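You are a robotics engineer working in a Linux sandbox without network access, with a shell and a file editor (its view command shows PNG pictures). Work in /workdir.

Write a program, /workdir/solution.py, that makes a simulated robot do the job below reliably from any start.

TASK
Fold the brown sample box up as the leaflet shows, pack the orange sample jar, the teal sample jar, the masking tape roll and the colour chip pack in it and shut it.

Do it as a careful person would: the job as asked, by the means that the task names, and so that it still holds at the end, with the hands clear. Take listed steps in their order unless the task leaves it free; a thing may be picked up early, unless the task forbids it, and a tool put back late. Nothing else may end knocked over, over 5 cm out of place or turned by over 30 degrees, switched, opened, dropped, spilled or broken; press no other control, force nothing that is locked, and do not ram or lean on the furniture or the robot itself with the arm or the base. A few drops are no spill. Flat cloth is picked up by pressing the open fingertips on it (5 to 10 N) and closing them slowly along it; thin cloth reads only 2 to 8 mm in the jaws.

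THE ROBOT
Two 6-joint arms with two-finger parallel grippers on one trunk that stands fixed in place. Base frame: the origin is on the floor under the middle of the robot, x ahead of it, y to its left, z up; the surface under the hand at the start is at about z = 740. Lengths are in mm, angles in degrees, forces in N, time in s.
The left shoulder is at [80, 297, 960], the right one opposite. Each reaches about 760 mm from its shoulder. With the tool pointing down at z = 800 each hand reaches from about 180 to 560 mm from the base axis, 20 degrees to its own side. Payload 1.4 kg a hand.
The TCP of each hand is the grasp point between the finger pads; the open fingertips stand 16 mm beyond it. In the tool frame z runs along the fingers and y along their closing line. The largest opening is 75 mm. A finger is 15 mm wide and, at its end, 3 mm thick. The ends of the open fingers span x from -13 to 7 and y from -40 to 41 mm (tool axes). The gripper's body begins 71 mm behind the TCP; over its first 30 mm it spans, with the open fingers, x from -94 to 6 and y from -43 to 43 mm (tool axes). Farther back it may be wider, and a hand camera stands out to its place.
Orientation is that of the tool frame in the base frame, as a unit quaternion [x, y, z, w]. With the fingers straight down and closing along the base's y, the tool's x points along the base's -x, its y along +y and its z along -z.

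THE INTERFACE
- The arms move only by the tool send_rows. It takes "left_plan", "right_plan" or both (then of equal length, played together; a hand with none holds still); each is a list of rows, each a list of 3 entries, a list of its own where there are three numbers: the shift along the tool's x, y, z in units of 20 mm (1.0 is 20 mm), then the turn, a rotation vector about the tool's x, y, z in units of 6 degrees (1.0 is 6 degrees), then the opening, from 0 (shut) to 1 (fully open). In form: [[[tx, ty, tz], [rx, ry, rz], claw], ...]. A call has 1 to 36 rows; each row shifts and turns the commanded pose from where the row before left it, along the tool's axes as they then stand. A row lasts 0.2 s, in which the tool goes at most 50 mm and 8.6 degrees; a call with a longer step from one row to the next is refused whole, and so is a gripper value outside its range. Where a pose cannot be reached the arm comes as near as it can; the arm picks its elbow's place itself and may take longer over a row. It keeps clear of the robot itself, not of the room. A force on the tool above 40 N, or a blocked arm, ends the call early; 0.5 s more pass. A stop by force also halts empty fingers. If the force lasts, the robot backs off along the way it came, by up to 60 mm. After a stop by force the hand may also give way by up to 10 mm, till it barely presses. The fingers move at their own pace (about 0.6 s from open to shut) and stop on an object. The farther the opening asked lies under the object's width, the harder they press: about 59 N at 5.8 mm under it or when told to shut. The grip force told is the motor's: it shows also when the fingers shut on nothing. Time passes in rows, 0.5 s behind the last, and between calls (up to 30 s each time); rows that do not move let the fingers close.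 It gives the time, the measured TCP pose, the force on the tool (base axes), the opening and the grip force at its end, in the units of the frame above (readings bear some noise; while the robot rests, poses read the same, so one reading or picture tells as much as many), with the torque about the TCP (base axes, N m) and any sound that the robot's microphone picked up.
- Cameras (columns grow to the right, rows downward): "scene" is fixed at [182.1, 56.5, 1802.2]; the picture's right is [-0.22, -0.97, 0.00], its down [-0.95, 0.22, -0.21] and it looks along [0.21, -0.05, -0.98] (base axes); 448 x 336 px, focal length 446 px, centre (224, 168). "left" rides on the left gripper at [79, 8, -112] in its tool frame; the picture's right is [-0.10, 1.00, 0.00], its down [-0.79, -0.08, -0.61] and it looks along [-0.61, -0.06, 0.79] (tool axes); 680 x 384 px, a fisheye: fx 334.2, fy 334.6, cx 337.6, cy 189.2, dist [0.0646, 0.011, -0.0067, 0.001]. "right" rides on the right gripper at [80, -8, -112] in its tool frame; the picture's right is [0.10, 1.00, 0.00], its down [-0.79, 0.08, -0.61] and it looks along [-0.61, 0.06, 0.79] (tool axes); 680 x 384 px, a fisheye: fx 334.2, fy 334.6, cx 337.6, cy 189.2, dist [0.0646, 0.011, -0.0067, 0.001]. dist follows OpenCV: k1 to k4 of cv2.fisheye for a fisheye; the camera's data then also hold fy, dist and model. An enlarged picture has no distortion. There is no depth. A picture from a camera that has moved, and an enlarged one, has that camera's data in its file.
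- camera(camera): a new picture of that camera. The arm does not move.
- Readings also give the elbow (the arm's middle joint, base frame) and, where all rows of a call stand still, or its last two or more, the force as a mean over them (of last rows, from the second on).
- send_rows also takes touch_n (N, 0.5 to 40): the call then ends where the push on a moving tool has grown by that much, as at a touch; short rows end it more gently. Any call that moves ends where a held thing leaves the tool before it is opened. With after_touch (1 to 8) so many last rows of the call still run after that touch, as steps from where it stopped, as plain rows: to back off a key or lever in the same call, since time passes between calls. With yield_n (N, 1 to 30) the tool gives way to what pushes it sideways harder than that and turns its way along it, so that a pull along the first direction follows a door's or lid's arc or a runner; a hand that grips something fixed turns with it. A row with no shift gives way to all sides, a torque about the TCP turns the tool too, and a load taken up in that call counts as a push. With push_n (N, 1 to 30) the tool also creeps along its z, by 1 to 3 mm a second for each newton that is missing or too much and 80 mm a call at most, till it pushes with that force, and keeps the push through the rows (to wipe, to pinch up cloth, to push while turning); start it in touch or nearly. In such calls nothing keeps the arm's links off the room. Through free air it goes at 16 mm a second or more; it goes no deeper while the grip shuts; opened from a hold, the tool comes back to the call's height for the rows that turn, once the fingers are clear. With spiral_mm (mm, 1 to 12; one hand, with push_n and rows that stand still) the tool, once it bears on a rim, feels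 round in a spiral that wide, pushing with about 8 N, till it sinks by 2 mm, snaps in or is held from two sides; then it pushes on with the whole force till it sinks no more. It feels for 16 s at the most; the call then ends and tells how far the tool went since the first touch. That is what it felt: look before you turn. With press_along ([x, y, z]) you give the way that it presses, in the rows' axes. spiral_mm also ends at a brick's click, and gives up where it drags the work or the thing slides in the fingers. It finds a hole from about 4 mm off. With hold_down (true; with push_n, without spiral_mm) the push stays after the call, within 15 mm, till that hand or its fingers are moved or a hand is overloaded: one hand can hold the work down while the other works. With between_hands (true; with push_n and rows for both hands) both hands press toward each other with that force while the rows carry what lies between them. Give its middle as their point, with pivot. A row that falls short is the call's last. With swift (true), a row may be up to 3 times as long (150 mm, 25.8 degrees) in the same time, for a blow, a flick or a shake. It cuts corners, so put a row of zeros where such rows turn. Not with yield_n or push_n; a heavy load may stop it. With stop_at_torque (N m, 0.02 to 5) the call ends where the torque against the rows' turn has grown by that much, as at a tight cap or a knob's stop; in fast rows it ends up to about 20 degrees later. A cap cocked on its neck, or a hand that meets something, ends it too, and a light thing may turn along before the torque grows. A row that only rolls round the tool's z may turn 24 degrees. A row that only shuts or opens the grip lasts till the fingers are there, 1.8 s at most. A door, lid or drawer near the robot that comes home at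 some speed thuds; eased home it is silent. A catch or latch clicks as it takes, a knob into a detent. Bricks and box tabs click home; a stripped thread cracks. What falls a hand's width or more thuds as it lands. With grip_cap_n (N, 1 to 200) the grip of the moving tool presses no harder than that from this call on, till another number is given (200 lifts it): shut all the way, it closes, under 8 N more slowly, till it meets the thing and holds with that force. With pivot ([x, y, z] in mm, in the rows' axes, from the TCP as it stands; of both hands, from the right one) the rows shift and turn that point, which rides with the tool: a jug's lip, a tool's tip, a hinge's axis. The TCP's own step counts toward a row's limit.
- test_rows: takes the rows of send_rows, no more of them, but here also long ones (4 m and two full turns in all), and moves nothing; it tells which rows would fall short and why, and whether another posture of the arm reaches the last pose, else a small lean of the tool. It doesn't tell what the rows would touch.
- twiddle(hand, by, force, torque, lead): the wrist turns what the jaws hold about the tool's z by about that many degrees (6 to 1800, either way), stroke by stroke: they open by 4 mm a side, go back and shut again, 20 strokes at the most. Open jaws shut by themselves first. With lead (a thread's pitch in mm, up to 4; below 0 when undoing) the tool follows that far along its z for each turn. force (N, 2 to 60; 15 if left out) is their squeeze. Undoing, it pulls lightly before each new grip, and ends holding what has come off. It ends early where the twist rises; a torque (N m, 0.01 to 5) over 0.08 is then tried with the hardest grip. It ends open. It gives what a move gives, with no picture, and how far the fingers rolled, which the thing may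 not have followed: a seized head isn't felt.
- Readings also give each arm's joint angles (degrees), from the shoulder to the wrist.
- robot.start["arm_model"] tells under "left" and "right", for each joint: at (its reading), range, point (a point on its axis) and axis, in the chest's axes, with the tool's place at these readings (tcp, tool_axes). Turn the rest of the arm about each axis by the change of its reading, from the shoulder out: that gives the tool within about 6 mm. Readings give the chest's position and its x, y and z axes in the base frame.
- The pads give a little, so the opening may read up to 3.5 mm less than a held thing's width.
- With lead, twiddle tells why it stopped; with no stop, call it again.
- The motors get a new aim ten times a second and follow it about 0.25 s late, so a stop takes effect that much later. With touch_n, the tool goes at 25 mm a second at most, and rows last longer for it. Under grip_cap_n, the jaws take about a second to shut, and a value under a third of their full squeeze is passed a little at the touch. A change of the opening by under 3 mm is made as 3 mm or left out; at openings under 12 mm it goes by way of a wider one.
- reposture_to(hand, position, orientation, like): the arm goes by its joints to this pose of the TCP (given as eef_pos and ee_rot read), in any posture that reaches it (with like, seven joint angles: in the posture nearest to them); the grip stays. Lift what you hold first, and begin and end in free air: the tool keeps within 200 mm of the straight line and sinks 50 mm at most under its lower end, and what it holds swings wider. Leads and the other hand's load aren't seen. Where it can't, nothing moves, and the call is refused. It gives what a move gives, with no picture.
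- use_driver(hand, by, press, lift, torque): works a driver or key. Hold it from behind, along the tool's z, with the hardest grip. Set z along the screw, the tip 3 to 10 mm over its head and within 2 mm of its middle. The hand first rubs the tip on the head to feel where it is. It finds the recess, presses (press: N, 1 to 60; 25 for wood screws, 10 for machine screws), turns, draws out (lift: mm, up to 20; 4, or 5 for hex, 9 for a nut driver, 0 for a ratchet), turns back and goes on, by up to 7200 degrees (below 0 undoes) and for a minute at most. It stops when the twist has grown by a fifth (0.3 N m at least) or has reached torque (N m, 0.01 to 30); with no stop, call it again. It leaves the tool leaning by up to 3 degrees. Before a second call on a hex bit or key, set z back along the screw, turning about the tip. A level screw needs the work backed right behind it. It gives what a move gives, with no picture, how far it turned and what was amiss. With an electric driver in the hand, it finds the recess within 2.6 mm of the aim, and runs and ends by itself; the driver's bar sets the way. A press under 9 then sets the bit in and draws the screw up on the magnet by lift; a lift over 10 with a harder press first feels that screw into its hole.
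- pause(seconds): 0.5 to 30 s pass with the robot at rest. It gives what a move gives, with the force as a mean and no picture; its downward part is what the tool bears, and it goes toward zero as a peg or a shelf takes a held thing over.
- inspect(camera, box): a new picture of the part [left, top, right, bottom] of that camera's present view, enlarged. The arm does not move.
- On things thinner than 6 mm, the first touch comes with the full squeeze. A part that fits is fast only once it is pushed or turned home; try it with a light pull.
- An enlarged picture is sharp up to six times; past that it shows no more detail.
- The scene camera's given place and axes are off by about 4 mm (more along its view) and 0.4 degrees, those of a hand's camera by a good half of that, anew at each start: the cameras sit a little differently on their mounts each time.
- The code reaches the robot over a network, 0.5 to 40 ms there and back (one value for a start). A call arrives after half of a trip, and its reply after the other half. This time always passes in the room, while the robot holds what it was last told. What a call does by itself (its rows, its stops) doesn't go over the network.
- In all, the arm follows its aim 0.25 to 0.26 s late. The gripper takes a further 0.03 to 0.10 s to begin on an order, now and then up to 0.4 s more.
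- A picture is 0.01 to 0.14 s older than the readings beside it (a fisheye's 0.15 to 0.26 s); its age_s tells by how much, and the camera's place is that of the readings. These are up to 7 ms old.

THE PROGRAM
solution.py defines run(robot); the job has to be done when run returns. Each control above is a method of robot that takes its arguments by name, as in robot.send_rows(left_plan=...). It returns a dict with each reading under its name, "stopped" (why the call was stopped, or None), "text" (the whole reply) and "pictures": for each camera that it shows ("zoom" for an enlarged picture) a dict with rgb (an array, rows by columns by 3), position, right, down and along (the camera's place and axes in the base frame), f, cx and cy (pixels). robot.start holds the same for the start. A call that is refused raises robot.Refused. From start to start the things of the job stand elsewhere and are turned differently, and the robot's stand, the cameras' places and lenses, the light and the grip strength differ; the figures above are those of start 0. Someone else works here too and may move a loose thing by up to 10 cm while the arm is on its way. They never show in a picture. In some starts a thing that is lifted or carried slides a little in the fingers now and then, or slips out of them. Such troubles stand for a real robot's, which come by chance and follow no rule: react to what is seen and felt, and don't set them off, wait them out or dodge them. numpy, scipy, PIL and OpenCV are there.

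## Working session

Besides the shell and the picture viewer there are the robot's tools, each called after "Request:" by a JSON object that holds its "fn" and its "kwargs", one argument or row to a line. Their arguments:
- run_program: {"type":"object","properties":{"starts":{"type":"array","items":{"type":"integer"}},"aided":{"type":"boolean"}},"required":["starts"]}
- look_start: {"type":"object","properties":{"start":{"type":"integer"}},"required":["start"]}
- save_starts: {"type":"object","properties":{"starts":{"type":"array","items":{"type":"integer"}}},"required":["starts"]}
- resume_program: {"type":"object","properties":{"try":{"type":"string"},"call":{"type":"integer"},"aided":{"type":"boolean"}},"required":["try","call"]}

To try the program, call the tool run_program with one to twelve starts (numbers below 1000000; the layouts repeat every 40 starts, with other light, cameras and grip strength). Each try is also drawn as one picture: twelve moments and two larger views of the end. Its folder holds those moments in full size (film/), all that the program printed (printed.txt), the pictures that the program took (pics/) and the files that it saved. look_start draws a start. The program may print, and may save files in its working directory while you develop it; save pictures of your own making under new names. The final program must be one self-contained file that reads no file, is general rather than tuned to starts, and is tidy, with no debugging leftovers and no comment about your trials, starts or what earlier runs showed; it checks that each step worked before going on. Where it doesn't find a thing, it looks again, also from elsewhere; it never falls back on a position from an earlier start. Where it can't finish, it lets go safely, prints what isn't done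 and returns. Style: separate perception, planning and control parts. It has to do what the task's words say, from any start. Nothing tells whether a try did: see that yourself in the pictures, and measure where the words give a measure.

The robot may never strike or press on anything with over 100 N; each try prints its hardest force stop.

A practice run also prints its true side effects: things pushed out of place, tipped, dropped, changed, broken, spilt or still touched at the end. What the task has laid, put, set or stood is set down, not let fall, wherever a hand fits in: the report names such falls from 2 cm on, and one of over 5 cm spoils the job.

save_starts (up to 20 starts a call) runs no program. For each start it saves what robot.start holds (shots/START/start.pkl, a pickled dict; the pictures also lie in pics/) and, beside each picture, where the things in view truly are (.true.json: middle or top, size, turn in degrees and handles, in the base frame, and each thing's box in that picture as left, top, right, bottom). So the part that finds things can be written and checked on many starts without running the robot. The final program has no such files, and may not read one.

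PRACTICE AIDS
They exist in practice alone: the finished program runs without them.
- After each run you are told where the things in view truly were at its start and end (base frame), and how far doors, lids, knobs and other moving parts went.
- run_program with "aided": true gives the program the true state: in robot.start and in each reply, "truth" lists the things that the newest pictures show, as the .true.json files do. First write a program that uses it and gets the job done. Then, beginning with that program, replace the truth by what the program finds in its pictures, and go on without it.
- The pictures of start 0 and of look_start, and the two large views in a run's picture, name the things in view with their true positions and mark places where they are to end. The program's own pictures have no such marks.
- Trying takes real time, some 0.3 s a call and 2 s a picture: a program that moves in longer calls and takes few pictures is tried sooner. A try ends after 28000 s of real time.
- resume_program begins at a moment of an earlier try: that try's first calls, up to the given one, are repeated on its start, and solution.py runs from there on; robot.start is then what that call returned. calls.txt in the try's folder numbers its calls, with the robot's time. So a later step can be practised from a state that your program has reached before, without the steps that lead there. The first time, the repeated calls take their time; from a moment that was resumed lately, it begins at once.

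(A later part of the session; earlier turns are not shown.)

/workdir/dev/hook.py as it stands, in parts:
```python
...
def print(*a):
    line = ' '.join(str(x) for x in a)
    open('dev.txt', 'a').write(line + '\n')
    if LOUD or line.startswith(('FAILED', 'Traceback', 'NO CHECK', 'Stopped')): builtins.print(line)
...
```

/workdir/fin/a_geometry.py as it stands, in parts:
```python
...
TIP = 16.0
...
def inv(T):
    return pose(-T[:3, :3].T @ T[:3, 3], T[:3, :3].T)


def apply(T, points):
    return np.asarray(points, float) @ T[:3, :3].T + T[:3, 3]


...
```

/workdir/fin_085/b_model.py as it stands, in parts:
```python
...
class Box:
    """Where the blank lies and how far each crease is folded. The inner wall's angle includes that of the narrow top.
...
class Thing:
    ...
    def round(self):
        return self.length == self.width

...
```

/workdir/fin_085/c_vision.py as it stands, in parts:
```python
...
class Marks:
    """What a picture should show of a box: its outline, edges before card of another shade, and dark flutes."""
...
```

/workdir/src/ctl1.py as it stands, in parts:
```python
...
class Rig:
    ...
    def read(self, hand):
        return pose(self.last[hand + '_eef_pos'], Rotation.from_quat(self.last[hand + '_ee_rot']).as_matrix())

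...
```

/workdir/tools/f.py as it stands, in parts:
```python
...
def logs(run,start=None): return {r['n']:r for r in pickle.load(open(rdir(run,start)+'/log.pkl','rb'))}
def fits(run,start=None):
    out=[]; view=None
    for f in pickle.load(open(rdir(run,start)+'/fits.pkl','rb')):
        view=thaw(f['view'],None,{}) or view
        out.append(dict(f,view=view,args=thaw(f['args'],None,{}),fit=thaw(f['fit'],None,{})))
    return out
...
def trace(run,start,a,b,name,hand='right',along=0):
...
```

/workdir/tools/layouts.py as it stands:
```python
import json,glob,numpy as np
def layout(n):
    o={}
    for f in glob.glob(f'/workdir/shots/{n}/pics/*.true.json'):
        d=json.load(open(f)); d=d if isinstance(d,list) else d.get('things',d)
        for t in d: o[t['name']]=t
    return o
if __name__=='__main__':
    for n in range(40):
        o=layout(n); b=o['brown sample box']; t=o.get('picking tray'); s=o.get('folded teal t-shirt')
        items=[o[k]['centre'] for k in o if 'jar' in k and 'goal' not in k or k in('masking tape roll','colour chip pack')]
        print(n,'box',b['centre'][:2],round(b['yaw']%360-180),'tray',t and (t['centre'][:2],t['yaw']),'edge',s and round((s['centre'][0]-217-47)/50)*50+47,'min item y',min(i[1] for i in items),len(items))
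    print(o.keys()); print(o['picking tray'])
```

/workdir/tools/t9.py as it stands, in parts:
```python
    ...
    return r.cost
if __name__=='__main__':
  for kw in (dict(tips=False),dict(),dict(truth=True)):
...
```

```bash
cd /workdir && cat fin/c_vision.py
```

```text
# ---------------------------------------------------------------- perception

def ramp(x, low, high):
    return np.clip((x - low) / (high - low), 0, 1)


def blur(image, sigma):
    return cv2.GaussianBlur(image.astype(np.float32), (0, 0), sigma)


def sample(image, pixels):
    """Values at pixel positions; zero outside the picture."""
    return ndimage.map_coordinates(image, [pixels[..., 1], pixels[..., 0]], order=1)


class View:
    """A picture with its camera. `free` marks the pixels that no hand hides, `brown` is the card's colour in this camera."""

    def __init__(self, picture, brown=None):
        self.rgb = picture['rgb']
        self.T = pose(picture['position'], Rotation.from_matrix(
            np.column_stack([picture['right'], picture['down'], picture['along']])).as_matrix())
        self.f = np.array([picture['f'], picture.get('fy', picture['f'])])
        self.c = np.array([picture['cx'], picture['cy']]) - 0.5
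        self.dist = picture.get('dist') if picture.get('model') == 'fisheye' else None
        self.free = np.pad(np.ones(np.array(self.rgb.shape[:2]) - 6, np.float32), 3)
        self.brown = brown

    @property
    def eye(self):
        return self.T[:3, 3]

    def project(self, points):
        p = apply(inv(self.T), points)
        if self.dist is None:
            return p[..., :2] / np.maximum(p[..., 2:], 1e-3) * self.f + self.c
        r = np.maximum(np.hypot(p[..., 0], p[..., 1]), 1e-9)
        t = np.minimum(np.arctan2(r, p[..., 2]), 1.6)
        return p[..., :2] * (t * self.stretch(t) / r)[..., None] * self.f + self.c

    def stretch(self, t):
        k, t2 = self.dist, t * t
        return 1 + t2 * (k[0] + t2 * (k[1] + t2 * (k[2] + t2 * k[3])))

    def rays(self, pixels):
        m = (np.asarray(pixels, float) - self.c) / self.f
        if self.dist is None:
            d = np.concatenate([m, np.ones_like(m[..., :1])], -1)
        else:
            t = r = np.maximum(np.hypot(m[..., 0], m[..., 1]), 1e-9)
            for _ in range(8):
                t = r / self.stretch(t)
            d = np.concatenate([m * (np.sin(t) / r)[..., None], np.cos(t)[..., None]], -1)
        return unit(d) @ self.T[:3, :3].T

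    def on_plane(self, pixels, z):
        d = self.rays(pixels)
        return self.eye + d * ((z - self.eye[2]) / d[..., 2:])

    def hide_hand(self, T, width):
        """Marks the fingers and the body of a hand as hidden."""
        profile = [(0, -6), (20, -23), (40, -40), (54, -58), (64, -78), (72, -98), (82, -98)]
        parts = [list(itertools.product((-96, 8), np.linspace(-50, 50, 5), (-64, -100)))]
        for side in (1, -1):
            parts.append([(x, side * (width / 2 + y), TIP - s) for s, back in profile
                          for x in (8, back) for y in (0, 3 + 0.33 * s)])
        mask = np.zeros(self.free.shape, np.uint8)
        for part in parts:
            cv2.fillConvexPoly(mask, cv2.convexHull(self.project(apply(T, part)).astype(np.int32)), 1)
        self.free[cv2.dilate(mask, np.ones((15, 15))) > 0] = 0

    def hide(self, points, radius):
        """Marks balls round some points as hidden."""
        for pixel, far in zip(self.project(points), np.linalg.norm(points - self.eye, axis=1)):
            if abs(pixel).max() < 2000:
                cv2.circle(self.free, pixel.astype(int).tolist(), int(self.f[0] * radius / far), 0, -1)

    def chroma(self):
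        """Logarithms of red over green, of green over blue and of the brightness."""
        level = np.log(blur(self.rgb, 0.6) + 4)
        return level[..., 0] - level[..., 1], level[..., 1] - level[..., 2], level.mean(-1)

    def card_colour(self, blank=None):
        """The usual colour of the brown pixels; given the flat blank, of those that show it."""
        red, yellow, light = self.chroma()
        brown = (red > 0.1) & (red < 0.42) & (yellow > 0.12) & (yellow < 0.55) & (light > 4.2)
        if blank:
            rows, columns = np.indices(brown.shape)
            u, v, _ = np.moveaxis(apply(inv(blank.B), self.on_plane(np.dstack([columns, rows]), TABLE)), -1, 0)
            brown &= (abs(u) < 80) & (v > -330) & (v < 180)
        return (np.median(red[brown]), np.median(yellow[brown])) if brown.sum() > 200 else (0.2, 0.3)


def outline_samples(spacing=5.0):
    """Points along all panels' outlines: panel, place, direction, outward normal, and whether flutes show."""
    rows = []
    for index, (_, _, _, outline) in enumerate(PANELS.values()):
        corners = np.c_[outline, np.zeros(len(outline))]
        for a, b in zip(corners, np.roll(corners, -1, 0)):
            count, along = int(np.linalg.norm(b - a) / spacing), unit(b - a)
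            outward = np.cross(along, Z)
            for s in (np.arange(count) + 0.5) / max(count, 1):
                point = a + s * (b - a)
                joined = any(cv2.pointPolygonTest(np.float32(other[3]), (point + 0.7 * outward)[:2].tolist(), False) > 0
                             for other in PANELS.values())
                rows.append((index, point, along, outward, abs(along[1]) > 0.6 and not joined))
    return [np.array(column) for column in zip(*rows)]


SAMPLES = outline_samples()
CARRIES = np.array([[hinge in lineage(name) for hinge in HINGES] for name in PANELS])


def first_hit(poses, eye, points):
    """Where each ray from the eye meets the card, as a share of the way to its point (inf: nowhere), and its normal there."""
    shares = []
    for name, (normals, offsets) in PLANES.items():
        P = poses[name]
        turned = normals @ P[:3, :3].T
        rate = turned @ (points - eye).T
        share = (offsets - turned @ (eye - P[:3, 3]))[:, None] / np.where(abs(rate) < 1e-9, 1e-9, rate)
        enter, leave = np.where(rate < 0, share, 0).max(0), np.where(rate >= 0, share, np.inf).min(0)
        shares.append(np.where(enter < leave, enter, np.inf))
    return np.min(shares, 0), np.array([poses[name][:3, 2] for name in PLANES])[np.argmin(shares, 0)]


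OUTLINE, SHADE, FLUTES = range(3)


class Marks:
    """What a picture should show of a box: its outline, edges before card of another shade, and dark flutes."""

    def __init__(self, view, box, every=1):
        poses = box.poses()
        panel, point, along, outward, fluted = (column[::every] for column in SAMPLES)
        P = np.array(list(poses.values()))[panel]
        turn = lambda vectors: np.einsum('nij,nj->ni', P[:, :3, :3], vectors)
        point, along, outward, up = turn(point) + P[:, :3, 3], turn(along), turn(outward), P[:, :3, 2]
        sight, distance = unit(view.eye - point), np.linalg.norm(view.eye - point, axis=1)
        facing, above = (sight * outward).sum(1), (sight * up).sum(1)
        face = np.where(facing > 0, -np.sign(above), np.sign(above))[:, None] * up
        rim, away = point + CARD / 2 * face, outward + face
        seen = np.flatnonzero(sample(view.free, view.project(point)) > 0.9)
        probes = np.r_[(rim + 0.4 * away)[seen], (rim + 3 * away)[seen], (point + 0.4 * outward)[seen]]
        share, behind = first_hit(poses, view.eye, probes)
        beside, beyond, edge = (share.reshape(3, -1) - 1) * distance[seen]
        unlike = abs((behind[len(seen):2 * len(seen)] * up[seen]).sum(1)) < 0.8
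        flutes = (fluted & (facing * CARD * view.f[0] / distance > 3))[seen] & (edge > 0)
        kinds = [np.isinf(beside) & np.isinf(beyond),
                 np.isfinite(beside + beyond) & (beside > 6) & (beyond > 6) & unlike & ~flutes, flutes]
        self.kind, index = np.nonzero(kinds)
        index = seen[index]
        self.panel, self.point = panel[index], np.where(self.kind[:, None] == FLUTES, point[index], rim[index])
        self.pixel = view.project(self.point)
        across = unit(view.project(self.point + along[index]) - self.pixel) @ [[0, 1], [-1, 0]]
        outside = view.project(self.point + 0.4 * away[index]) - self.pixel
        self.normal = across * np.sign((across * outside).sum(1))[:, None]
        self.view, self.poses = view, poses

    def jacobian(self):
        """Pixels that each mark moves across itself for each mm and degree of the box's numbers."""
        pull = np.stack([((self.view.project(self.point + 0.1 * axis) - self.pixel) * self.normal).sum(1) * 10
                         for axis in (X, Y, Z)], 1)
        moment, B = np.cross(self.point, pull), self.poses['base']
        swing = lambda point, axis: (moment @ axis - pull @ np.cross(axis, point)) * np.pi / 180
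        columns = list((pull @ B[:3, :3]).T) + [swing(B[:3, 3], axis) for axis in B[:3, :3].T]
        for name, carried in zip(HINGES, CARRIES[self.panel].T):
            _, point, axis, _ = PANELS[name]
            columns.append(carried * swing(apply(self.poses[name], [*point, 0]), self.poses[name][:3, :3] @ axis))
        return np.array(columns).T


ADRIFT, LEVEL, MEASURED = [20, 20, 20, 8, 8, 8], [20, 20, 1.2, 0.3, 0.3, 8], [2.5, 2.5, 1.5, 0.3, 0.3, 0.7]


def foreknowledge(loose, spread=LEVEL):
    """What is known of the box's pose and creases before a picture, as an information matrix."""
    return np.diag(np.array(spread + [12 if name in loose else 1 for name in HINGES], float) ** -2)


class Sight:
    """Fits the model of the box to one picture."""

    def __init__(self, view):
        self.view = view
        red, yellow, light = view.chroma()
        usual = view.brown or view.card_colour()
        red, yellow = red - usual[0], yellow - usual[1]
        self.card = (ramp(red, -0.2, -0.04) * ramp(yellow - 1.5 * np.maximum(red, 0), 0.55, 0.3)).astype(np.float32)
        filled = cv2.morphologyEx(light, cv2.MORPH_CLOSE, np.ones((7, 7)))
        self.holes = ramp(filled - light, 0.12, 0.6) * ramp(blur(self.card, 0.8), 0.3, 0.6)
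        self.light, self.blurred = light, {}

    def response(self, marks, pixels, scale):
        """How well pixels (marks by alternatives) show their marks, from 0 to 1."""
        if scale not in self.blurred:
            sigma = max(scale, 1.2)
            self.blurred[scale] = (blur(self.card, 0.6 * scale), blur(self.light, 0.6 * scale),
                                   blur(self.holes, sigma) * (1.5 + 1.2 * sigma))
        card, light, holes = self.blurred[scale]
        step = 1.3 * scale * marks.normal[:, None]
        inner, outer, response = pixels - step, pixels + step, np.zeros(pixels.shape[:2])
        outline, shade, flutes = (marks.kind == kind for kind in (OUTLINE, SHADE, FLUTES))
        inside, outside = sample(card, inner), sample(card, outer)
        contrast = abs(sample(light, inner) - sample(light, outer))
        response[outline] = (inside - outside + 0.7 * inside * ramp(outside, 0.3, 0.6) * contrast / (contrast + 0.25))[outline]
        response[shade] = (contrast / (contrast + 0.12) * ramp((inside + outside) / 2, 0.5, 0.8))[shade]
        response[flutes] = np.tanh(sample(holes, pixels[flutes]))
        return response

    def merit(self, marks, pixels, scale):
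        shown = sample(self.view.free, pixels) > 0.9
        return ((self.response(marks, pixels, scale) - 0.3) * shown).sum(0)

    def seek_place(self, box, reach, turn, scale):
        """The best place on the table within a reach and a turn of the present one."""
        marks = Marks(self.view, box, every=2)
        spacing = scale * np.linalg.norm(self.view.eye - box.at(0, 0)) / self.view.f[0]
        steps = lambda limit, step: np.linspace(-limit, limit, 2 * int(limit / step + 1) + 1)
        shifts = np.array(list(itertools.product(steps(reach, spacing), steps(reach, spacing), [0])))
        middle, found = marks.point.mean(0) if len(marks.point) else box.at(0, 0), []
        for angle in steps(turn, 0.35 * spacing):
            D = about(middle, Z, angle)
            merit = self.merit(marks, self.view.project(apply(D, marks.point)[:, None] + shifts), scale)
            merit -= 0.5 * (np.linalg.norm(shifts, axis=1) / reach + abs(angle) / turn)
            found.append((merit.max(), angle, pose(shifts[merit.argmax()]) @ D))
        return box.changed(max(found, key=lambda entry: entry[:2])[2] @ box.B)

    def seek_angles(self, box, ranges, earlier):
        """The best angles of some creases by this picture and earlier ones, each with the pose that it gave the box."""
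        def merit(angles):
            marks = [(sight, Marks(sight.view, box.changed(B, **angles), every=2)) for sight, B in [(self, box.B), *earlier]]
            return (sum(sight.merit(each, each.pixel[:, None], 3)[0] for sight, each in marks)
                    - 0.01 * sum(abs(angle - box.angles[name]) for name, angle in angles.items()))

        angles = {name: box.angles[name] for name in ranges}
        for name, (low, high) in list(ranges.items()) * min(len(ranges), 2):
            step = 2 if name in ('back', 'lid') else 4
            angles = max(({**angles, name: angle} for angle in np.arange(low, high + step, step)), key=merit)
        return box.changed(**angles)

    def locate(self, box, loose, ranges, earlier=()):
        """Finds the box, first near where it is expected; `ranges` gives creases that may be anywhere between two angles."""
        fits, guesses = [], [box]
        if len(ranges) > 1:
            guesses += [box.changed(**dict(zip(ranges, angles)))
                        for angles in itertools.product(*(np.linspace(*span, 4)[1:3] for span in ranges.values()))]
        for wide in (False, True):
            if not any(fit.share() > 0.72 for fit in fits):
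                places = [self.seek_place(self.seek_place(guess, 120, 30, 12) if wide else guess, 18, 6, 5) for guess in guesses]
                states = places[:1] + [self.seek_angles(placed, ranges, earlier) for placed in places if ranges]
                fits += [self.refine(state, loose) for state in states]
        return max(fits, key=lambda fit: fit.found.sum() - 0.7 * len(fit.found))

    def locate_flat(self, box, wide):
        """Finds the flat blank when the camera's height and tilt are in doubt too."""
        if wide:
            box = self.seek_place(box, 120, 20, 14)
        return self.refine(self.seek_place(box, 25, 6, 7), spread=ADRIFT, radii=(24, 16, 10, 6, 4, 3, 2))

    def refine(self, box, loose=(), spread=LEVEL, radii=(8, 5, 3, 2)):
        """Least squares on the marks."""
        prior = foreknowledge(loose, spread)
        total = np.zeros(len(prior))
        for radius in radii:
            marks = Marks(self.view, box)
            offsets = np.arange(-radius, radius + 0.1, 0.25)
            pixels = marks.pixel[:, None] + offsets[:, None] * marks.normal[:, None]
            response = self.response(marks, pixels, 1) * (sample(self.view.free, pixels) > 0.9)
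            best = (response * (1 - 0.3 * (offsets / radius) ** 2)).argmax(1)
            near = np.maximum(response - 0.7 * response[np.arange(len(best)), best, None], 0)
            near *= abs(offsets - offsets[best, None]) < 2.1
            miss = (near * offsets).sum(1) / np.maximum(near.sum(1), 1e-9)
            trust = ramp(response.max(1), 0.25, 0.6) * np.where(marks.kind == OUTLINE, 1, 0.6)
            J, change = marks.jacobian(), np.zeros(len(prior))
            for _ in range(6):
                weight = trust / (1 + ((miss - J @ change) / (0.3 + 0.2 * radius)) ** 2)
                information = J.T @ (J * weight[:, None]) + prior
                change = np.linalg.solve(information, J.T @ (weight * miss) - prior @ total)
            total += change
            box = Box(box.B @ nudge(change), {name: box.angles[name] + turn for name, turn in zip(HINGES, change[6:])})
        found = (trust > 0.2) & (abs(miss - J @ change) < 1.3)
        return Fit(box, np.linalg.inv(information), marks.panel, found)


class Fit:
    """A box as fitted to a picture."""

    def __init__(self, box, covariance, panels, found):
        self.box, self.covariance, self.panels, self.found = box, covariance, panels, found

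    def share(self, name=None):
        """Share of the marks that were found: of all, or of those that a crease carries."""
        chosen = CARRIES[self.panels, HINGES.index(name)] if name else np.ones(len(self.found), bool)
        return self.found[chosen].sum() / (chosen.sum() + 2)

    def spread(self, name):
        index = 6 + HINGES.index(name)
        return np.sqrt(self.covariance[index, index])

    @property
    def firm(self):
        deviation = np.sqrt(np.diag(self.covariance))
        return self.share() > 0.55 and deviation[:2].max() < 1.5 and deviation[5] < 0.7


GRID = 5.0
MAP_X, MAP_Y = np.arange(50, 900, GRID), np.arange(-800, 600, GRID)


def top_map(view, image, z=TABLE):
    """An image of a view laid out on a level plane, rows along x and columns along y."""
    points = np.stack(np.broadcast_arrays(MAP_X[:, None], MAP_Y, z), -1)
    return sample(image * view.free, view.project(points))


def find_blank(view):
    """The flat blank's likeliest places in a picture of the whole table, best first."""
    card = 2 * top_map(view, Sight(view).card).astype(np.float32) - 0.7
    found = []
    for turn in range(-70, 71, 2):
        shape = np.zeros((161, 161), np.uint8)
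        for panel in PANELS.values():
            corners = np.array(panel[3]) @ rot(Z, turn)[:2, :2].T / GRID + 80
            cv2.fillConvexPoly(shape, np.round(corners[:, ::-1] * 16).astype(np.int32), 1, shift=4)
        template = 3.0 * shape - 2.0 * cv2.dilate(shape, np.ones((9, 9)))
        merit = cv2.filter2D(card, -1, template, borderType=cv2.BORDER_CONSTANT)
        i, j = np.unravel_index(merit.argmax(), merit.shape)
        found.append((merit[i, j] / shape.sum(), MAP_X[i], MAP_Y[j], turn))
    return [Box(box_pose(*entry[1:])) for entry in sorted(found, reverse=True)]


def largest_patch(mask):
    labels, count = ndimage.label(mask)
    return labels == 1 + np.argmax(np.bincount(labels.ravel(), minlength=2)[1:]) if count else mask


class Table:
    """The free part of the table: bounded by its front edge, the right edge of the mat, and the tray."""

    def __init__(self, views):
        green = blue = False
        for view in views:
            red, yellow, light = view.chroma()
            steep = np.hypot(MAP_X[:, None] - view.eye[0], MAP_Y - view.eye[1]) < 2.2 * (view.eye[2] - TABLE)
            green |= steep & (top_map(view, (red < -0.22) & (yellow > 0.08) & (yellow < 0.5) & (light > 3.3)) > 0.5)
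            blue |= steep & (top_map(view, (red < -0.22) & (yellow < -0.25) & (light > 3.0), TABLE + 8) > 0.5)
        green, blue = (ndimage.binary_opening(mask, np.ones((3, 3))) for mask in (green, blue))
        rows, columns = np.flatnonzero(green.sum(1) * GRID > 70), np.flatnonzero(green.sum(0) * GRID > 70)
        i, j = np.nonzero(largest_patch(ndimage.binary_closing(blue, np.ones((5, 5)))))
        if min(len(rows), len(columns)) * GRID < 200 or len(i) * GRID ** 2 < 12000:
            raise Failure('the mat or the tray was not found')
        self.edge, self.right = MAP_X[rows[0]] - 30, MAP_Y[columns[0]]
        self.tray = cv2.boxPoints(cv2.minAreaRect(np.float32(np.c_[MAP_X[i], MAP_Y[j]]))).astype(float)

    def trespass(self, points):
        """How far sets of points reach beyond the free part, at the back or toward the tray."""
        normals, offsets = panel_planes(self.tray)
        from_tray = (points[..., :2] @ normals[:4, :2].T - offsets[:4]).max(-1)
        return np.maximum(points[..., 0] - self.edge - 380, 28 - from_tray).max(-1)


PAINTS = {'orange': (0.62, 0.9, 0.17, 0.4), 'teal': (-0.95, 0.0, 0.35, 0.14), 'cream': (0.1, 0.32, 0.08, 0.13),
          'yellow': (0.15, 1.3, 0.16, 0.45), 'pink': (0.42, -0.13, 0.16, 0.16)}


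def paint_map(paint, red, yellow, light):
    """How much a map shows of a paint on a top face, which is brighter than the sides next to it."""
    usual_red, usual_yellow, red_range, yellow_range = PAINTS[paint]
    like = ramp(np.hypot((red - usual_red) / red_range, (yellow - usual_yellow) / yellow_range), 2, 1)
    brightest = ndimage.maximum_filter(blur(light * (like > 0.5), 1.5), 31)
    return like * ramp(light - brightest, -0.4, -0.15)


def pattern_kernel(pattern, paint, turn, step):
    """Weights with which one paint counts around the middle of a thing."""
    x, y = np.mgrid[-24:25, -24:25] * step
    a, b, r, kernel = x * cos(turn) + y * sin(turn), y * cos(turn) - x * sin(turn), np.hypot(x, y), 0
    for _, weight, shape in (part for part in pattern if part[0] == paint):
        if len(shape) == 2:
            depth = np.minimum(r - shape[0], shape[1] - r)
        else:
            depth = np.minimum(shape[1] / 2 - abs(a - shape[0]), shape[2] / 2 - abs(b))
        region = ramp(depth, -step / 2, step / 2)
        kernel = kernel + weight * region / region.sum()
    return kernel


def seek_thing(view, thing, box, middle, reach):
    """The best match of a thing's top within a reach of a point: its merit, up to 1, and the thing's pose."""
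    step, floor = 1.5, TABLE + CARD
    span = (np.arange(3 * int(reach / 2.25 + 16)) + 0.5) * step - reach - 36
    points = np.stack(np.broadcast_arrays(middle[0] + span[:, None], middle[1] + span, floor + thing.height), -1)
    pixels = view.project(points)
    unhidden = first_hit(box.poses(), view.eye, points[1::3, 1::3].reshape(-1, 3))[0] > 1
    free = sample(view.free, pixels) * unhidden.reshape(len(span) // 3, -1).repeat(3, 0).repeat(3, 1)
    chroma = [sample(image, pixels) for image in view.chroma()]
    maps = {part[0]: np.float32(paint_map(part[0], *chroma) * free + 0.25 * (1 - free)) for part in thing.pattern}
    found = []
    for turn in (0,) if thing.round else range(0, 360, 4):
        merit = sum(cv2.filter2D(image, -1, pattern_kernel(thing.pattern, paint, turn, step)) for paint, image in maps.items())
        index = np.unravel_index(merit.argmax(), merit.shape)
        found.append((merit[index], turn, pose([*points[index][:2], floor], rot(Z, turn))))
    return max(found, key=lambda entry: entry[:2])[::2]


class Fingertip:
    """One open fingertip as its hand's camera shows it: dark against the brightest ground seen so far."""

    def __init__(self, side, mount):
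        self.middle = np.array([2.8, 39.8 * side, 12.0])
        sight = unit(self.middle - mount[:3, 3])
        up = unit(Z - sight * sight[2])
        across, down = np.meshgrid(np.arange(-18, 18, 0.25), np.arange(15, -19, -0.25))
        self.points = apply(inv(mount), self.middle + across[..., None] * np.cross(up, sight) + down[..., None] * up)
        self.patch = 0

    def add(self, view):
        self.patch = np.maximum(self.patch, sample(blur(view.rgb[..., 0], 0.5), view.project(apply(view.T, self.points))))
        dark = largest_patch(self.patch < np.percentile(self.patch, [8, 60]).mean())
        self.ray = unit(self.points[dark & (np.cumsum(dark.sum(1)) < 800)[:, None]].mean(0))

    def miss(self, mount):
        return np.cross(mount[:3, :3] @ self.ray, self.middle - mount[:3, 3])


class Calibration:
    """Joint offsets and camera mount of one arm, from its pictures of the blank and of its own fingertips."""

    def __init__(self, hand, mount):
        self.hand, self.given, self.mount = hand, mount, mount
        self.numbers, self.samples, self.places, self.browns = np.zeros(12), [], [], []
        self.tips = [Fingertip(side, mount) for side in (1, -1)]

    @property
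    def offset(self):
        return self.numbers[:6]

    def correct(self, picture, width):
        """The view of a picture from where the camera truly was."""
        view = View(picture, tuple(np.median(self.browns, 0)) if self.browns else None)
        view.q = joints(self.hand, view.T @ inv(self.given))
        T = chain(self.hand, view.q + self.offset)
        view.T = T @ self.mount
        view.hide_hand(T, width)
        return view

    def begin(self, box, doubt):
        """The pictures that follow show the blank at one place, known so far to within some mm."""
        self.places.append((np.array(box.place), doubt * np.array([1, 1, 0.2])))

    def add(self, view, fit):
        """Takes in a picture and gives the place of the blank."""
        B = fit.box.B
        _, points, directions = linkage(self.hand, view.q + self.offset)
        play = 0.2 * np.c_[np.cross(directions, B[:3, 3] - points) @ B[:3, :3] * np.pi / 180, directions @ B[:3, :3]]
        covariance = fit.covariance[:6, :6] + play.T @ play + np.diag([0.3] * 3 + [0.1] * 3) ** 2
        self.samples.append((view.q, inv(view.T) @ B, np.linalg.inv(np.linalg.cholesky(covariance)), len(self.places) - 1))
        guess, doubt = (np.array(column) for column in zip(*self.places))
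        self.browns.append(view.card_colour(fit.box))
        for tip in self.tips:
            tip.add(view)

        def misses(x):
            places, mount = x[12:].reshape(-1, 3), self.given @ nudge(x[6:12])
            rows = [x[:12] / np.repeat([3, 2, 0.3], [6, 3, 3]), ((places - guess) / doubt).ravel()]
            rows += [tip.miss(mount) / 0.25 for tip in self.tips if len(self.samples) > 2]
            for q, seen, weight, index in self.samples:
                E = inv(box_pose(*places[index])) @ chain(self.hand, q + x[:6]) @ mount @ seen
                rows.append(weight @ np.r_[E[:3, 3], rotvec(E[:3, :3])])
            return np.concatenate(rows)

        x = least_squares(misses, np.r_[self.numbers, guess.ravel()], loss='soft_l1', f_scale=2, ftol=1e-4).x
        self.numbers, self.mount = x[:12], self.given @ nudge(x[6:12])
        return Box(box_pose(*x[-3:]))
```

```bash
cd /workdir && cat > tmp/a.py <<'EOF'
exec(open('tools/f.py').read())
print('raise 26 fail'); trace('085',26,350,358,'front','left')
print('raise 26 ok'); trace('085',26,609,618,'front','left')
print('raise 33'); trace('085',33,318,325,'front','left')
for s,a,b in ((33,386,412),(0,450,473),(26,665,679),(5,489,497)):
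    L=logs('085',s); box=[f for f in fits('085',s) if f['n']<=a][-1]['fit'].box; print('lock',s)
    for n in range(a,b):
        r=L[n]; x=r['arms']['right']; l=r['arms']['left']
        if x['force'] is None: continue
        print('  ',n,apply(inv(box.B)@x['at'],TIP*Z).round(),round(x['force'][2]),'L',apply(inv(box.B)@l['at'],TIP*Z).round(),l['width'],re.search(r'left_finger_force: ([\d.]+)',r['text'])[1],'click'*('click' in r['text']),end=';' if n%2 else '\n')
EOF
python3 tmp/a.py | cut -c1-170
```

```text
raise 26 fail
352 send_  a -87.8 z  65.5 k  8.8 roll -44.4 yaw  0.1 | a -86.0 z  69.8 k 10.4 roll -45.0 yaw  0.8 | w 45.1 g  0.1 F n   2 k   3 z  -1 
353 send_  a -86.6 z  32.8 k  9.8 roll -44.7 yaw  0.2 | a -86.1 z  32.8 k 10.6 roll -45.0 yaw  0.8 | w 45.1 g  0.1 F n  -0 k   0 z   3 
354 send_  a -59.3 z  35.2 k 12.1 roll -45.0 yaw  0.7 | a -61.1 z  32.7 k 10.2 roll -45.0 yaw  0.8 | w 45.1 g  0.3 F n  -4 k  -2 z   2 
355 send_  a  64.3 z 125.6 k  1.4 roll -47.6 yaw  1.4 | a  55.8 z 115.2 k  8.1 roll -45.0 yaw  0.8 | w 45.1 g  0.0 F n  -8 k  -5 z   0 
356 pause  a  64.5 z 124.9 k  0.9 roll -47.4 yaw  1.3 | a  55.8 z 115.2 k  8.1 roll -45.0 yaw  0.8 | w 45.1 g  0.1 F n  -7 k  -3 z   0 
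357 send_  a -77.6 z 123.7 k 10.3 roll -44.9 yaw  1.0 | a -78.9 z 124.8 k 10.1 roll -45.0 yaw  0.8 | w 45.1 g  0.1 F n   5 k   3 z  -2 
358 send_  a-651.1 z 237.0 k-12.7 roll  -1.9 yaw  6.0 | a-655.7 z 241.5 k -6.4 roll  -1.5 yaw  5.7 | w 75.0 g  0.0 F n   1 k   1 z  -2 
raise 26 ok
610 send_  a -89.3 z  70.7 k -1.2 roll -44.4 yaw -0.3 | a -89.4 z  69.5 k -0.3 roll -44.5 yaw  0.2 | w 45.1 g  0.1 F n  -2 k  -7 z   2 
611 send_  a -89.0 z  35.8 k -0.3 roll -44.4 yaw -0.1 | a -89.8 z  32.5 k -0.1 roll -44.5 yaw  0.2 | w 45.1 g  0.2 F n  -1 k  -2 z   3 
612 send_  a -89.2 z  33.7 k  1.1 roll -44.6 yaw  0.2 | a -89.8 z  32.5 k -0.1 roll -44.5 yaw  0.2 | w 45.1 g  0.2 F n  -0 k  -2 z   3 
613 send_  a -88.7 z  33.8 k  0.8 roll -44.6 yaw  0.2 | a -89.8 z  32.5 k -0.1 roll -44.5 yaw  0.2 | w 45.1 g  0.2 F n  -0 k   2 z   2 
614 send_  a -89.7 z  33.7 k  1.1 roll -44.7 yaw  0.4 | a -89.8 z  32.5 k -0.1 roll -44.5 yaw  0.2 | w 45.1 g  0.4 F n   0 k   2 z   1 
615 send_  a -59.2 z  37.4 k -4.5 roll -45.5 yaw  0.6 | a -64.8 z  32.2 k -0.1 roll -44.5 yaw  0.2 | w 45.1 g  0.0 F n  -2 k  -5 z   2 
616 send_  a  66.6 z 132.2 k -5.3 roll -48.0 yaw  2.1 | a  52.8 z 113.9 k -0.5 roll -44.5 yaw  0.2 | w 45.1 g  0.1 F n  -7 k  -8 z   2 
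617 pause  a  67.2 z 131.5 k -5.3 roll -47.8 yaw  2.0 | a  52.8 z 113.9 k -0.5 roll -44.5 yaw  0.2 | w 45.1 g  0.1 F n  -6 k  -7 z   1 
618 send_  a -78.7 z 122.0 k  0.2 roll -44.3 yaw -0.1 | a -81.9 z 124.4 k -0.5 roll -44.5 yaw  0.2 | w 45.1 g  0.1 F n   2 k   6 z  -2 
raise 33
319 send_  a -93.3 z  65.3 k -1.1 roll -44.1 yaw -0.5 | a -90.0 z  69.7 k -0.1 roll -44.9 yaw  0.1 | w 45.0 g  0.1 F n  -1 k   2 z  -0 
320 send_  a -93.2 z  30.2 k -2.5 roll -44.2 yaw -0.6 | a -90.1 z  32.7 k -0.0 roll -44.9 yaw  0.1 | w 45.0 g  0.1 F n  -2 k   0 z   5 
321 send_  a -90.2 z  32.3 k -0.2 roll -44.9 yaw  0.1 | a -90.1 z  32.7 k -0.0 roll -44.9 yaw  0.1 | w 45.0 g  0.1 F n  -2 k  -2 z   2 
322 send_  a -65.0 z  33.0 k -0.6 roll -45.3 yaw  0.3 | a -65.1 z  32.7 k -0.0 roll -44.9 yaw  0.1 | w 45.0 g  0.3 F n  -5 k  -2 z   3 
323 send_  a  60.1 z 126.9 k -2.4 roll -47.7 yaw  1.0 | a  51.9 z 115.2 k -0.2 roll -44.9 yaw  0.1 | w 45.0 g  0.1 F n  -7 k  -3 z   2 
324 pause  a  60.6 z 126.5 k -2.4 roll -47.4 yaw  1.0 | a  51.9 z 115.2 k -0.2 roll -44.9 yaw  0.1 | w 45.0 g  0.3 F n  -5 k  -2 z   2 
325 send_  a -80.4 z 125.7 k  1.6 roll -45.0 yaw  0.3 | a -82.9 z 124.7 k -0.2 roll -44.9 yaw  0.1 | w 45.0 g  0.0 F n   3 k   2 z  -2 
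lock 33
   386 [75. 81. 58.] 2 L [-43.  78.  24.] 13.9 29.4 
   387 [75. 81. 58.] 0 L [-43.  78.  24.] 13.9 29.0 ;   388 [75. 81. 60.] 0 L [-43.  78.  24.] 13.7 28.1 
   389 [74. 75. 54.] 9 L [-43.  78.  24.] 13.5 31.6 ;   390 [74. 75. 54.] 9 L [-43.  78.  24.] 13.3 31.6 
   391 [74. 74. 54.] 9 L [-43.  78.  24.] 13.1 30.1 ;   392 [67. 75. 44.] 30 L [-43.  79.  24.] 13.1 29.5 
   393 [67. 75. 44.] 30 L [-48.  79.   5.] 16.4 20.6 ;   394 [67. 75. 44.] 30 L [-48.  79.   5.] 16.2 19.8 
   395 [74. 75. 54.] 10 L [-49.  79.   5.] 16.0 19.3 ;   396 [63. 53. 19.] 1 L [-49.  82.   6.] 8.8 18.6 
   397 [62. 53. 19.] 1 L [-49.  82.   6.] 8.8 18.7 ;   398 [50. 44. -3.] 23 L [-48.  82.   5.] 9.0 19.3 
   399 [49. 43. -3.] 23 L [-49.  83.   5.] 13.1 0.2 ;   400 [49. 43. -3.] 23 L [-49.  83.   5.] 13.1 0.3 
   401 [56. 46.  5.] -1 L [-49.  83.   5.] 13.0 0.0 ;   402 [56. 47.  5.] 0 L [-49.  82.   5.] 10.1 0.1 
   403 [56. 47.  5.] -2 L [-49.  82.   5.] 10.1 0.6 ;   404 [48. 45. -3.] 25 L [-49.  82.   5.] 10.1 0.8 
   405 [48. 45. -4.] 25 L [-48.  83.   5.] 13.0 0.1 ;   406 [48. 45. -4.] 25 L [-48.  83.   5.] 13.0 0.1 
   407 [55. 49.  5.] -2 L [-48.  83.   5.] 13.0 0.1 ;   408 [55. 49.  5.] -1 L [-47.  82.   7.] 13.0 0.1 
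   409 [55. 49.  5.] 0 L [-47.  83.   7.] 32.9 0.1 ;   410 [55. 49.  6.] -1 L [-70.  82.  65.] 32.9 0.1 
   411 [55. 49.  6.] -1 L [-70.  85.  63.] 32.9 0.1 ;lock 0
   450 [74. 80. 91.] 1 L [-43.  79.  23.] 10.9 17.8 
   451 [75. 80. 59.] 2 L [-43.  79.  23.] 10.7 17.4 ;   452 [75. 81. 60.] 0 L [-43.  80.  23.] 10.7 16.8 
   453 [75. 74. 54.] 12 L [-43.  80.  23.] 10.7 16.3 ;   454 [75. 74. 54.] 11 L [-43.  80.  23.] 10.5 16.3 
   455 [75. 74. 54.] 10 L [-43.  80.  23.] 10.5 15.3 ;   456 [68. 74. 45.] 30 L [-43.  80.  23.] 10.5 15.6 
   457 [68. 74. 45.] 30 L [-47.  80.   5.] 13.4 0.1 ;   458 [68. 74. 45.] 30 L [-47.  80.   5.] 13.4 0.0 
   459 [75. 74. 54.] 10 L [-47.  80.   5.] 13.4 0.1 ;   460 [75. 74. 54.] 10 L [-47.  81.   5.] 10.5 26.0 
   461 [75. 74. 54.] 10 L [-47.  81.   5.] 10.5 24.5 ;   462 [68. 74. 44.] 33 L [-47.  81.   5.] 10.5 24.2 
   463 [68. 74. 44.] 33 L [-48.  82.   4.] 13.4 0.0 ;   464 [68. 74. 44.] 33 L [-48.  82.   4.] 13.4 0.0 
   465 [75. 74. 54.] 11 L [-48.  82.   5.] 13.2 0.0 ;   466 [75. 76. 56.] 0 L [-47.  82.   6.] 8.8 46.7 
   467 [75. 75. 54.] 9 L [-47.  82.   7.] 8.6 46.3 ;   468 [75. 75. 54.] 8 L [-47.  82.   5.] 8.6 46.4 
   469 [75. 75. 54.] 10 L [-47.  82.   5.] 8.6 46.3 ;   470 [68. 74. 43.] 34 L [-47.  82.   5.] 8.6 46.7 
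   471 [68. 72. 41.] 34 L [-47.  84.   5.] 13.7 0.0 click;   472 [68. 72. 41.] 34 L [-47.  84.   5.] 13.7 0.1 
lock 26
   665 [76. 83. 59.] 2 L [-37.  78.  25.] 14.3 27.7 ;   666 [77. 82. 60.] -2 L [-37.  78.  25.] 14.1 27.2 
   667 [76. 82. 60.] -2 L [-36.  78.  25.] 13.9 30.8 ;   668 [71. 76. 52.] 8 L [-36.  78.  25.] 13.9 30.2 
   669 [71. 76. 52.] 8 L [-36.  78.  25.] 13.6 29.4 ;   670 [71. 76. 52.] 9 L [-36.  78.  25.] 13.6 29.4 
   671 [66. 74. 42.] 27 L [-36.  79.  25.] 13.4 28.3 ;   672 [66. 74. 42.] 27 L [-41.  77.   6.] 16.5 20.6 
   673 [66. 74. 42.] 27 L [-41.  78.   6.] 16.3 19.2 ;   674 [71. 76. 52.] 8 L [-41.  78.   6.] 16.1 19.3 
   675 [70. 74. 51.] 6 L [-39.  81.   6.] 9.2 7.9 ;   676 [70. 73. 51.] 7 L [-39.  82.   6.] 9.2 7.8 
   677 [64. 72. 40.] 28 L [-39.  81.   6.] 9.2 7.9 click;   678 [64. 71. 39.] 28 L [-41.  82.   6.] 13.2 0.0 
lock 5
   489 [73. 82. 57.] 1 L [-46.  80.  -0.] 8.4 49.8 ;   490 [73. 80. 57.] 0 L [-46.  80.  -0.] 8.4 49.4 
   491 [78. 82. 66.] 0 L [-46.  80.  -0.] 8.4 49.4 ;   492 [75. 74. 52.] 8 L [-46.  80.  -0.] 8.4 49.9 
   493 [75. 74. 52.] 8 L [-46.  80.  -0.] 8.4 49.5 ;   494 [75. 74. 52.] 9 L [-46.  80.  -0.] 8.4 49.4 
   495 [69. 74. 39.] 28 L [-46.  80.  -0.] 8.4 49.2 ;   496 [69. 73. 38.] 28 L [-46.  82.  -0.] 13.6 0.1 click
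```

```bash
cd /workdir && cat > tmp/a.py <<'EOF'
exec(open('tools/f.py').read())
import sys
def sheet(run,start,ns,out,cols=3,sc=0.62,over=False):
    F={f['n']:f for f in fits(run,start)}; ims=[]
    for n in ns:
        k=min(F,key=lambda m:abs(m-n)); f=F[k]; im=np.ascontiguousarray(f['view'].rgb[...,::-1]).copy()
        if over and hasattr(f['fit'],'box'):
            for p in Marks(f['view'],f['fit'].box).pixel: cv2.circle(im,p.round().astype(int).tolist(),1,(0,0,255),-1)
        cv2.putText(im,str(k),(5,22),0,0.8,(0,255,255),2); ims.append(cv2.resize(im,None,fx=sc,fy=sc,interpolation=cv2.INTER_AREA))
    while len(ims)%cols: ims.append(ims[0]*0)
    cv2.imwrite(out,np.vstack([np.hstack(ims[i:i+cols]) for i in range(0,len(ims),cols)]))
if __name__=='__main__':
    sheet(sys.argv[1],int(sys.argv[2]),[int(x) for x in sys.argv[4:]],'tmp/s.png',over=sys.argv[3]=='1')
EOF
cp tmp/a.py tools/pics.py; python3 - <<'EOF'
exec(open('/workdir/tools/f.py').read())
print([(f['n'],f['kind']) for f in fits('085',33) if 1040<f['n']<1150])
EOF
python3 tools/pics.py 085 33 1 1049 1058 1069 1072 1075 1078 1081 1087 1102
```

```text
[(1044, 'thing'), (1049, 'align'), (1058, 'align'), (1070, 'locate'), (1073, 'locate'), (1076, 'locate'), (1079, 'locate'), (1082, 'locate'), (1085, 'locate'), (1088, 'locate'), (1099, 'locate'), (1102, 'locate'), (1106, 'align'), (1115, 'align'), (1127, 'locate'), (1130, 'locate'), (1133, 'locate'), (1144, 'locate'), (1147, 'locate')]
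```

View /workdir/tmp/s.png

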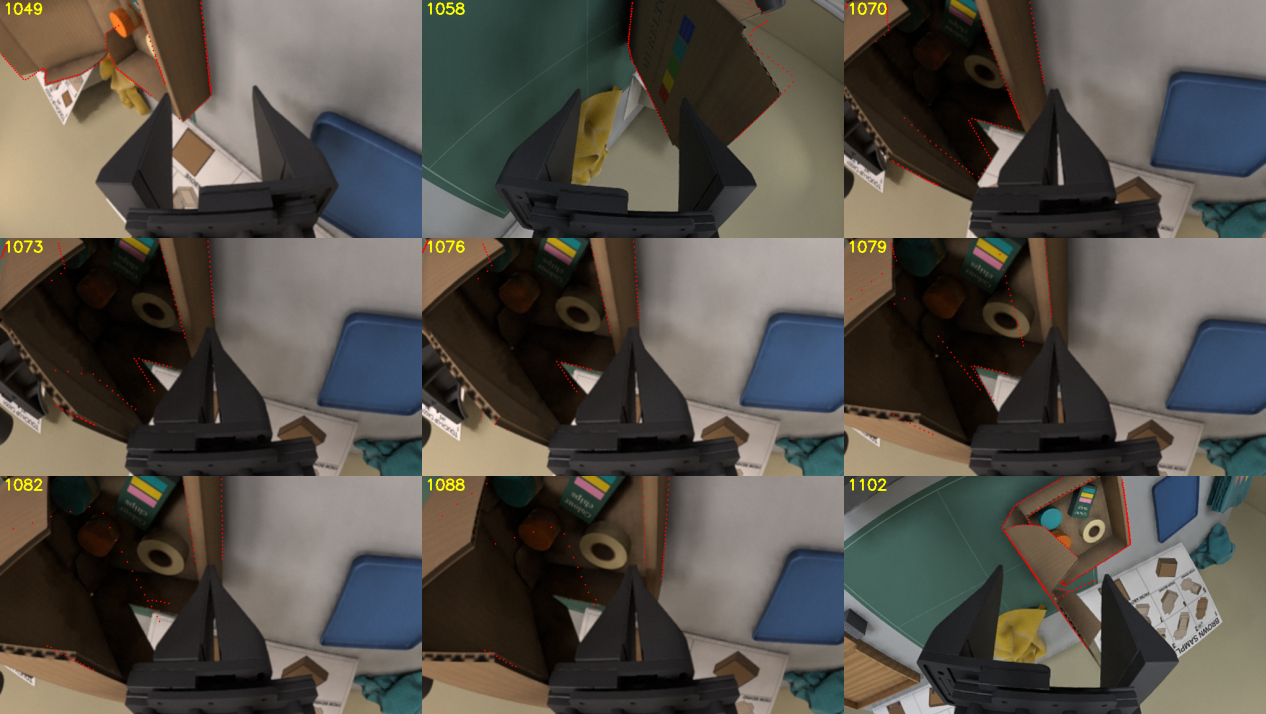

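```bash
cd /workdir && cat > tmp/a.py <<'EOF'
exec(open('tools/f.py').read())
for run,s,a,b in (('085',33,1055,1072),('085',33,1112,1128),('080',2,905,925)):
    L=logs(run,s); FF=[f for f in fits(run,s) if f['n']<=a and f['kind']=='align']; box=FF[-1]['fit'].box; print(run,s,np.array(box.place))
    for n in range(a,b):
        r=L[n]; x=r['arms']['right']; l=r['arms']['left']
        if x['force'] is None or r['control']!='send_rows': continue
        o=''
        for T in (x['at'],x['goal']):
            E=inv(box.B)@T; sg=np.sign(E[1,1]); o+=' up %s low %s |'%(apply(E,[0,sg*37.5,16]).round(),apply(E,[0,-sg*37.5,16]).round())
        print('  ',n,o,(box.B[:3,:3].T@x['force']).round(),'L',apply(inv(box.B)@l['at'],TIP*Z).round())
    print([ (f['n'],{k:round(v) for k,v in f['truth'][1].items() if k in('back','lid','flap','near wing','far wing')}, np.array(Box(f['truth'][0]).place).round()) for f in fits(run,s) if a<=f['n']<=b+3])
EOF
python3 tmp/a.py | sed -e 's/\. / /g; s/\.\]/]/g; s/  */ /g' | cut -c1-420
```

```text
085 33 [389.3 -97.8 6 ]
 1055 up [-172 -370 266] low [-179 -444 266] | up [-172 -371 265] low [-180 -445 264] | [0 0 0] L [ 5 116 24]
 1056 up [ -30 -253 152] low [ -31 -292 88] | up [ -30 -253 155] low [ -30 -292 91] | [-3 3 0] L [ 5 116 24]
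 1059 up [ -29 -261 159] low [ -29 -300 95] | up [ -31 -261 160] low [ -31 -301 96] | [-2 5 1] L [ 5 116 24]
 1060 up [ -7 -195 117] low [ -8 -235 53] | up [ -5 -197 120] low [ -5 -237 56] | [ 3 -3 -2] L [ 4 116 24]
 1061 up [-12 -33 86] low [-13 -93 40] | up [ -7 -38 88] low [ -7 -98 43] | [ 0 -1 -1] L [ 4 116 24]
 1062 up [-10 -39 81] low [ -11 -101 37] | up [ -7 -38 88] low [ -7 -98 43] | [-0 -1 0] L [ 4 116 24]
 1063 up [-10 -39 81] low [ -10 -101 38] | up [ -7 -38 88] low [ -7 -98 43] | [ 1 -1 -0] L [ 4 116 24]
 1064 up [-10 -39 81] low [ -9 -100 38] | up [ -7 -38 88] low [ -7 -98 43] | [-2 -1 0] L [ 4 116 24]
 1065 up [-10 -39 81] low [ -9 -100 38] | up [ -7 -38 88] low [ -7 -98 43] | [-1 -1 -0] L [ 5 114 27]
 1066 up [ -9 -39 82] low [ -9 -100 38] | up [ -7 -38 88] low [ -7 -98 43] | [-2 -1 0] L [ 2 150 28]
 1067 up [ -9 -39 82] low [ -9 -100 39] | up [ -7 -38 88] low [ -7 -98 43] | [-2 -0 -1] L [ -2 143 69]
 1068 up [ -9 -39 83] low [ -9 -100 39] | up [ -7 -38 88] low [ -7 -98 43] | [-1 -1 0] L [ -3 129 63]
 1071 up [ -9 -39 83] low [ -8 -100 39] | up [ -7 -38 88] low [ -7 -98 43] | [-1 -1 1] L [ -0 108 63]
[(1058, {'back': 41, 'near wing': 94, 'lid': 12, 'far wing': 88, 'flap': 11}, array([ 389., -101., 5])), (1070, {'back': 90, 'near wing': 94, 'lid': 60, 'far wing': 88, 'flap': 11}, array([389., -99., 4])), (1073, {'back': 90, 'near wing': 94, 'lid': 60, 'far wing': 88, 'flap': 11}, array([389., -99., 4]))]
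085 33 [389.2 -89 10.3]
 1112 up [-203 -363 261] low [-217 -437 260] | up [-203 -365 264] low [-216 -438 264] | [-1 3 -2] L [ 4 115 24]
 1113 up [ -27 -191 152] low [ -27 -231 88] | up [ -26 -193 155] low [ -25 -232 91] | [ 0 -1 1] L [ 3 115 24]
 1116 up [ -29 -183 159] low [ -30 -223 96] | up [ -27 -184 162] low [ -28 -224 99] | [ 2 -3 -1] L [ 3 115 24]
 1117 up [ -0 -121 121] low [ -1 -161 57] | up [ 1 -121 122] low [ 0 -161 59] | [ 1 -3 -0] L [ 3 115 24]
 1118 up [ 19 -23 101] low [ 21 -83 56] | up [ 3 -22 90] low [ 2 -82 45] | [ 1 -2 5] L [ 3 115 24]
 1119 up [ 17 -23 99] low [ 19 -83 54] | up [ 3 -22 90] low [ 2 -82 45] | [ 2 -5 12] L [ 3 115 24]
 1120 up [ 16 -24 100] low [ 17 -83 54] | up [ 3 -22 90] low [ 2 -82 45] | [ 3 -2 14] L [ 3 115 24]
 1121 up [ 13 -24 96] low [ 14 -83 51] | up [ 3 -22 90] low [ 2 -82 45] | [ 2 -6 21] L [ 3 115 24]
 1122 up [ 13 -24 96] low [ 14 -83 51] | up [ 3 -22 90] low [ 2 -82 45] | [ 3 -4 20] L [ 4 114 27]
 1123 up [ 13 -24 97] low [ 14 -83 51] | up [ 3 -22 90] low [ 2 -82 45] | [ 2 -6 21] L [ 0 152 28]
 1124 up [ 13 -24 97] low [ 14 -83 51] | up [ 3 -22 90] low [ 2 -82 45] | [ 2 -4 21] L [ 1 142 70]
 1125 up [ 13 -24 97] low [ 14 -83 51] | up [ 3 -22 90] low [ 2 -82 45] | [ 3 -4 21] L [ -1 127 64]
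[(1115, {'back': 48, 'near wing': 93, 'lid': 45, 'far wing': 88, 'flap': -2}, array([391., -93., 9])), (1127, {'back': 90, 'near wing': 93, 'lid': 53, 'far wing': 88, 'flap': -2}, array([390., -91., 9])), (1130, {'back': 90, 'near wing': 93, 'lid': 53, 'far wing': 88, 'flap': -2}, array([389., -91., 9]))]
080 2 [408.1 -70.1 -6.2]
 905 up [-114 -422 273] low [-106 -497 273] | up [-109 -426 270] low [-101 -501 270] | [ 1 -1 0] L [ 3 115 25]
 906 up [-114 -422 273] low [-106 -497 273] | up [-109 -426 270] low [-101 -501 270] | [ 1 -1 1] L [ 3 115 25]
 907 up [-114 -422 273] low [-106 -497 273] | up [-109 -426 270] low [-101 -501 270] | [ 1 -0 0] L [ 3 117 22]
 908 up [ -30 -264 160] low [ -30 -304 96] | up [ -26 -264 161] low [ -27 -304 97] | [ 0 -1 3] L [ 2 117 22]
 911 up [ -30 -264 155] low [ -30 -304 92] | up [ -27 -265 157] low [ -26 -304 93] | [-3 2 1] L [ 2 117 22]
 912 up [ -5 -200 117] low [ -5 -240 53] | up [ 0 -201 117] low [ 0 -240 53] | [-1 -1 2] L [ 2 117 22]
 913 up [ -6 -31 82] low [ -6 -91 36] | up [ -1 -33 85] low [ -1 -93 40] | [ 0 0 -0] L [ 2 117 22]
 914 up [ -5 -34 80] low [ -5 -95 37] | up [ -1 -33 85] low [ -1 -93 40] | [-0 0 -1] L [ 2 117 22]
 915 up [ -5 -33 80] low [ -5 -94 37] | up [ -1 -33 85] low [ -1 -93 40] | [ 1 -1 1] L [ 2 117 22]
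 916 up [ -5 -34 80] low [ -5 -94 37] | up [ -1 -33 85] low [ -1 -93 40] | [-0 -1 2] L [ 2 117 22]
 917 up [ -5 -34 80] low [ -5 -94 37] | up [ -1 -33 85] low [ -1 -93 40] | [-2 -2 1] L [ 3 116 26]
 918 up [ -5 -33 81] low [ -5 -94 37] | up [ -1 -33 85] low [ -1 -93 40] | [-2 -1 2] L [ 2 151 27]
 919 up [ -5 -33 81] low [ -5 -94 37] | up [ -1 -33 85] low [ -1 -93 40] | [-1 -0 1] L [ 0 142 68]
 920 up [ -5 -33 81] low [ -5 -94 37] | up [ -1 -33 85] low [ -1 -93 40] | [-0 -2 2] L [ -2 127 62]
 923 up [ -5 -33 81] low [ -5 -94 37] | up [ -1 -33 85] low [ -1 -93 40] | [-0 -0 2] L [ -0 105 65]
[(910, {'back': 41, 'near wing': 90, 'lid': 6, 'far wing': 89, 'flap': 56}, array([413., -67., -6])), (922, {'back': 90, 'near wing': 90, 'lid': 70, 'far wing': 89, 'flap': 56}, array([413., -66., -6])), (925, {'back': 90, 'near wing': 90, 'lid': 70, 'far wing': 89, 'flap': 59}, array([413., -66., -6])), (928, {'back': 90, 'near wing': 90, 'lid': 66, 'far wing': 89, 'flap': 78}, array([414., -65., -6]))]
```

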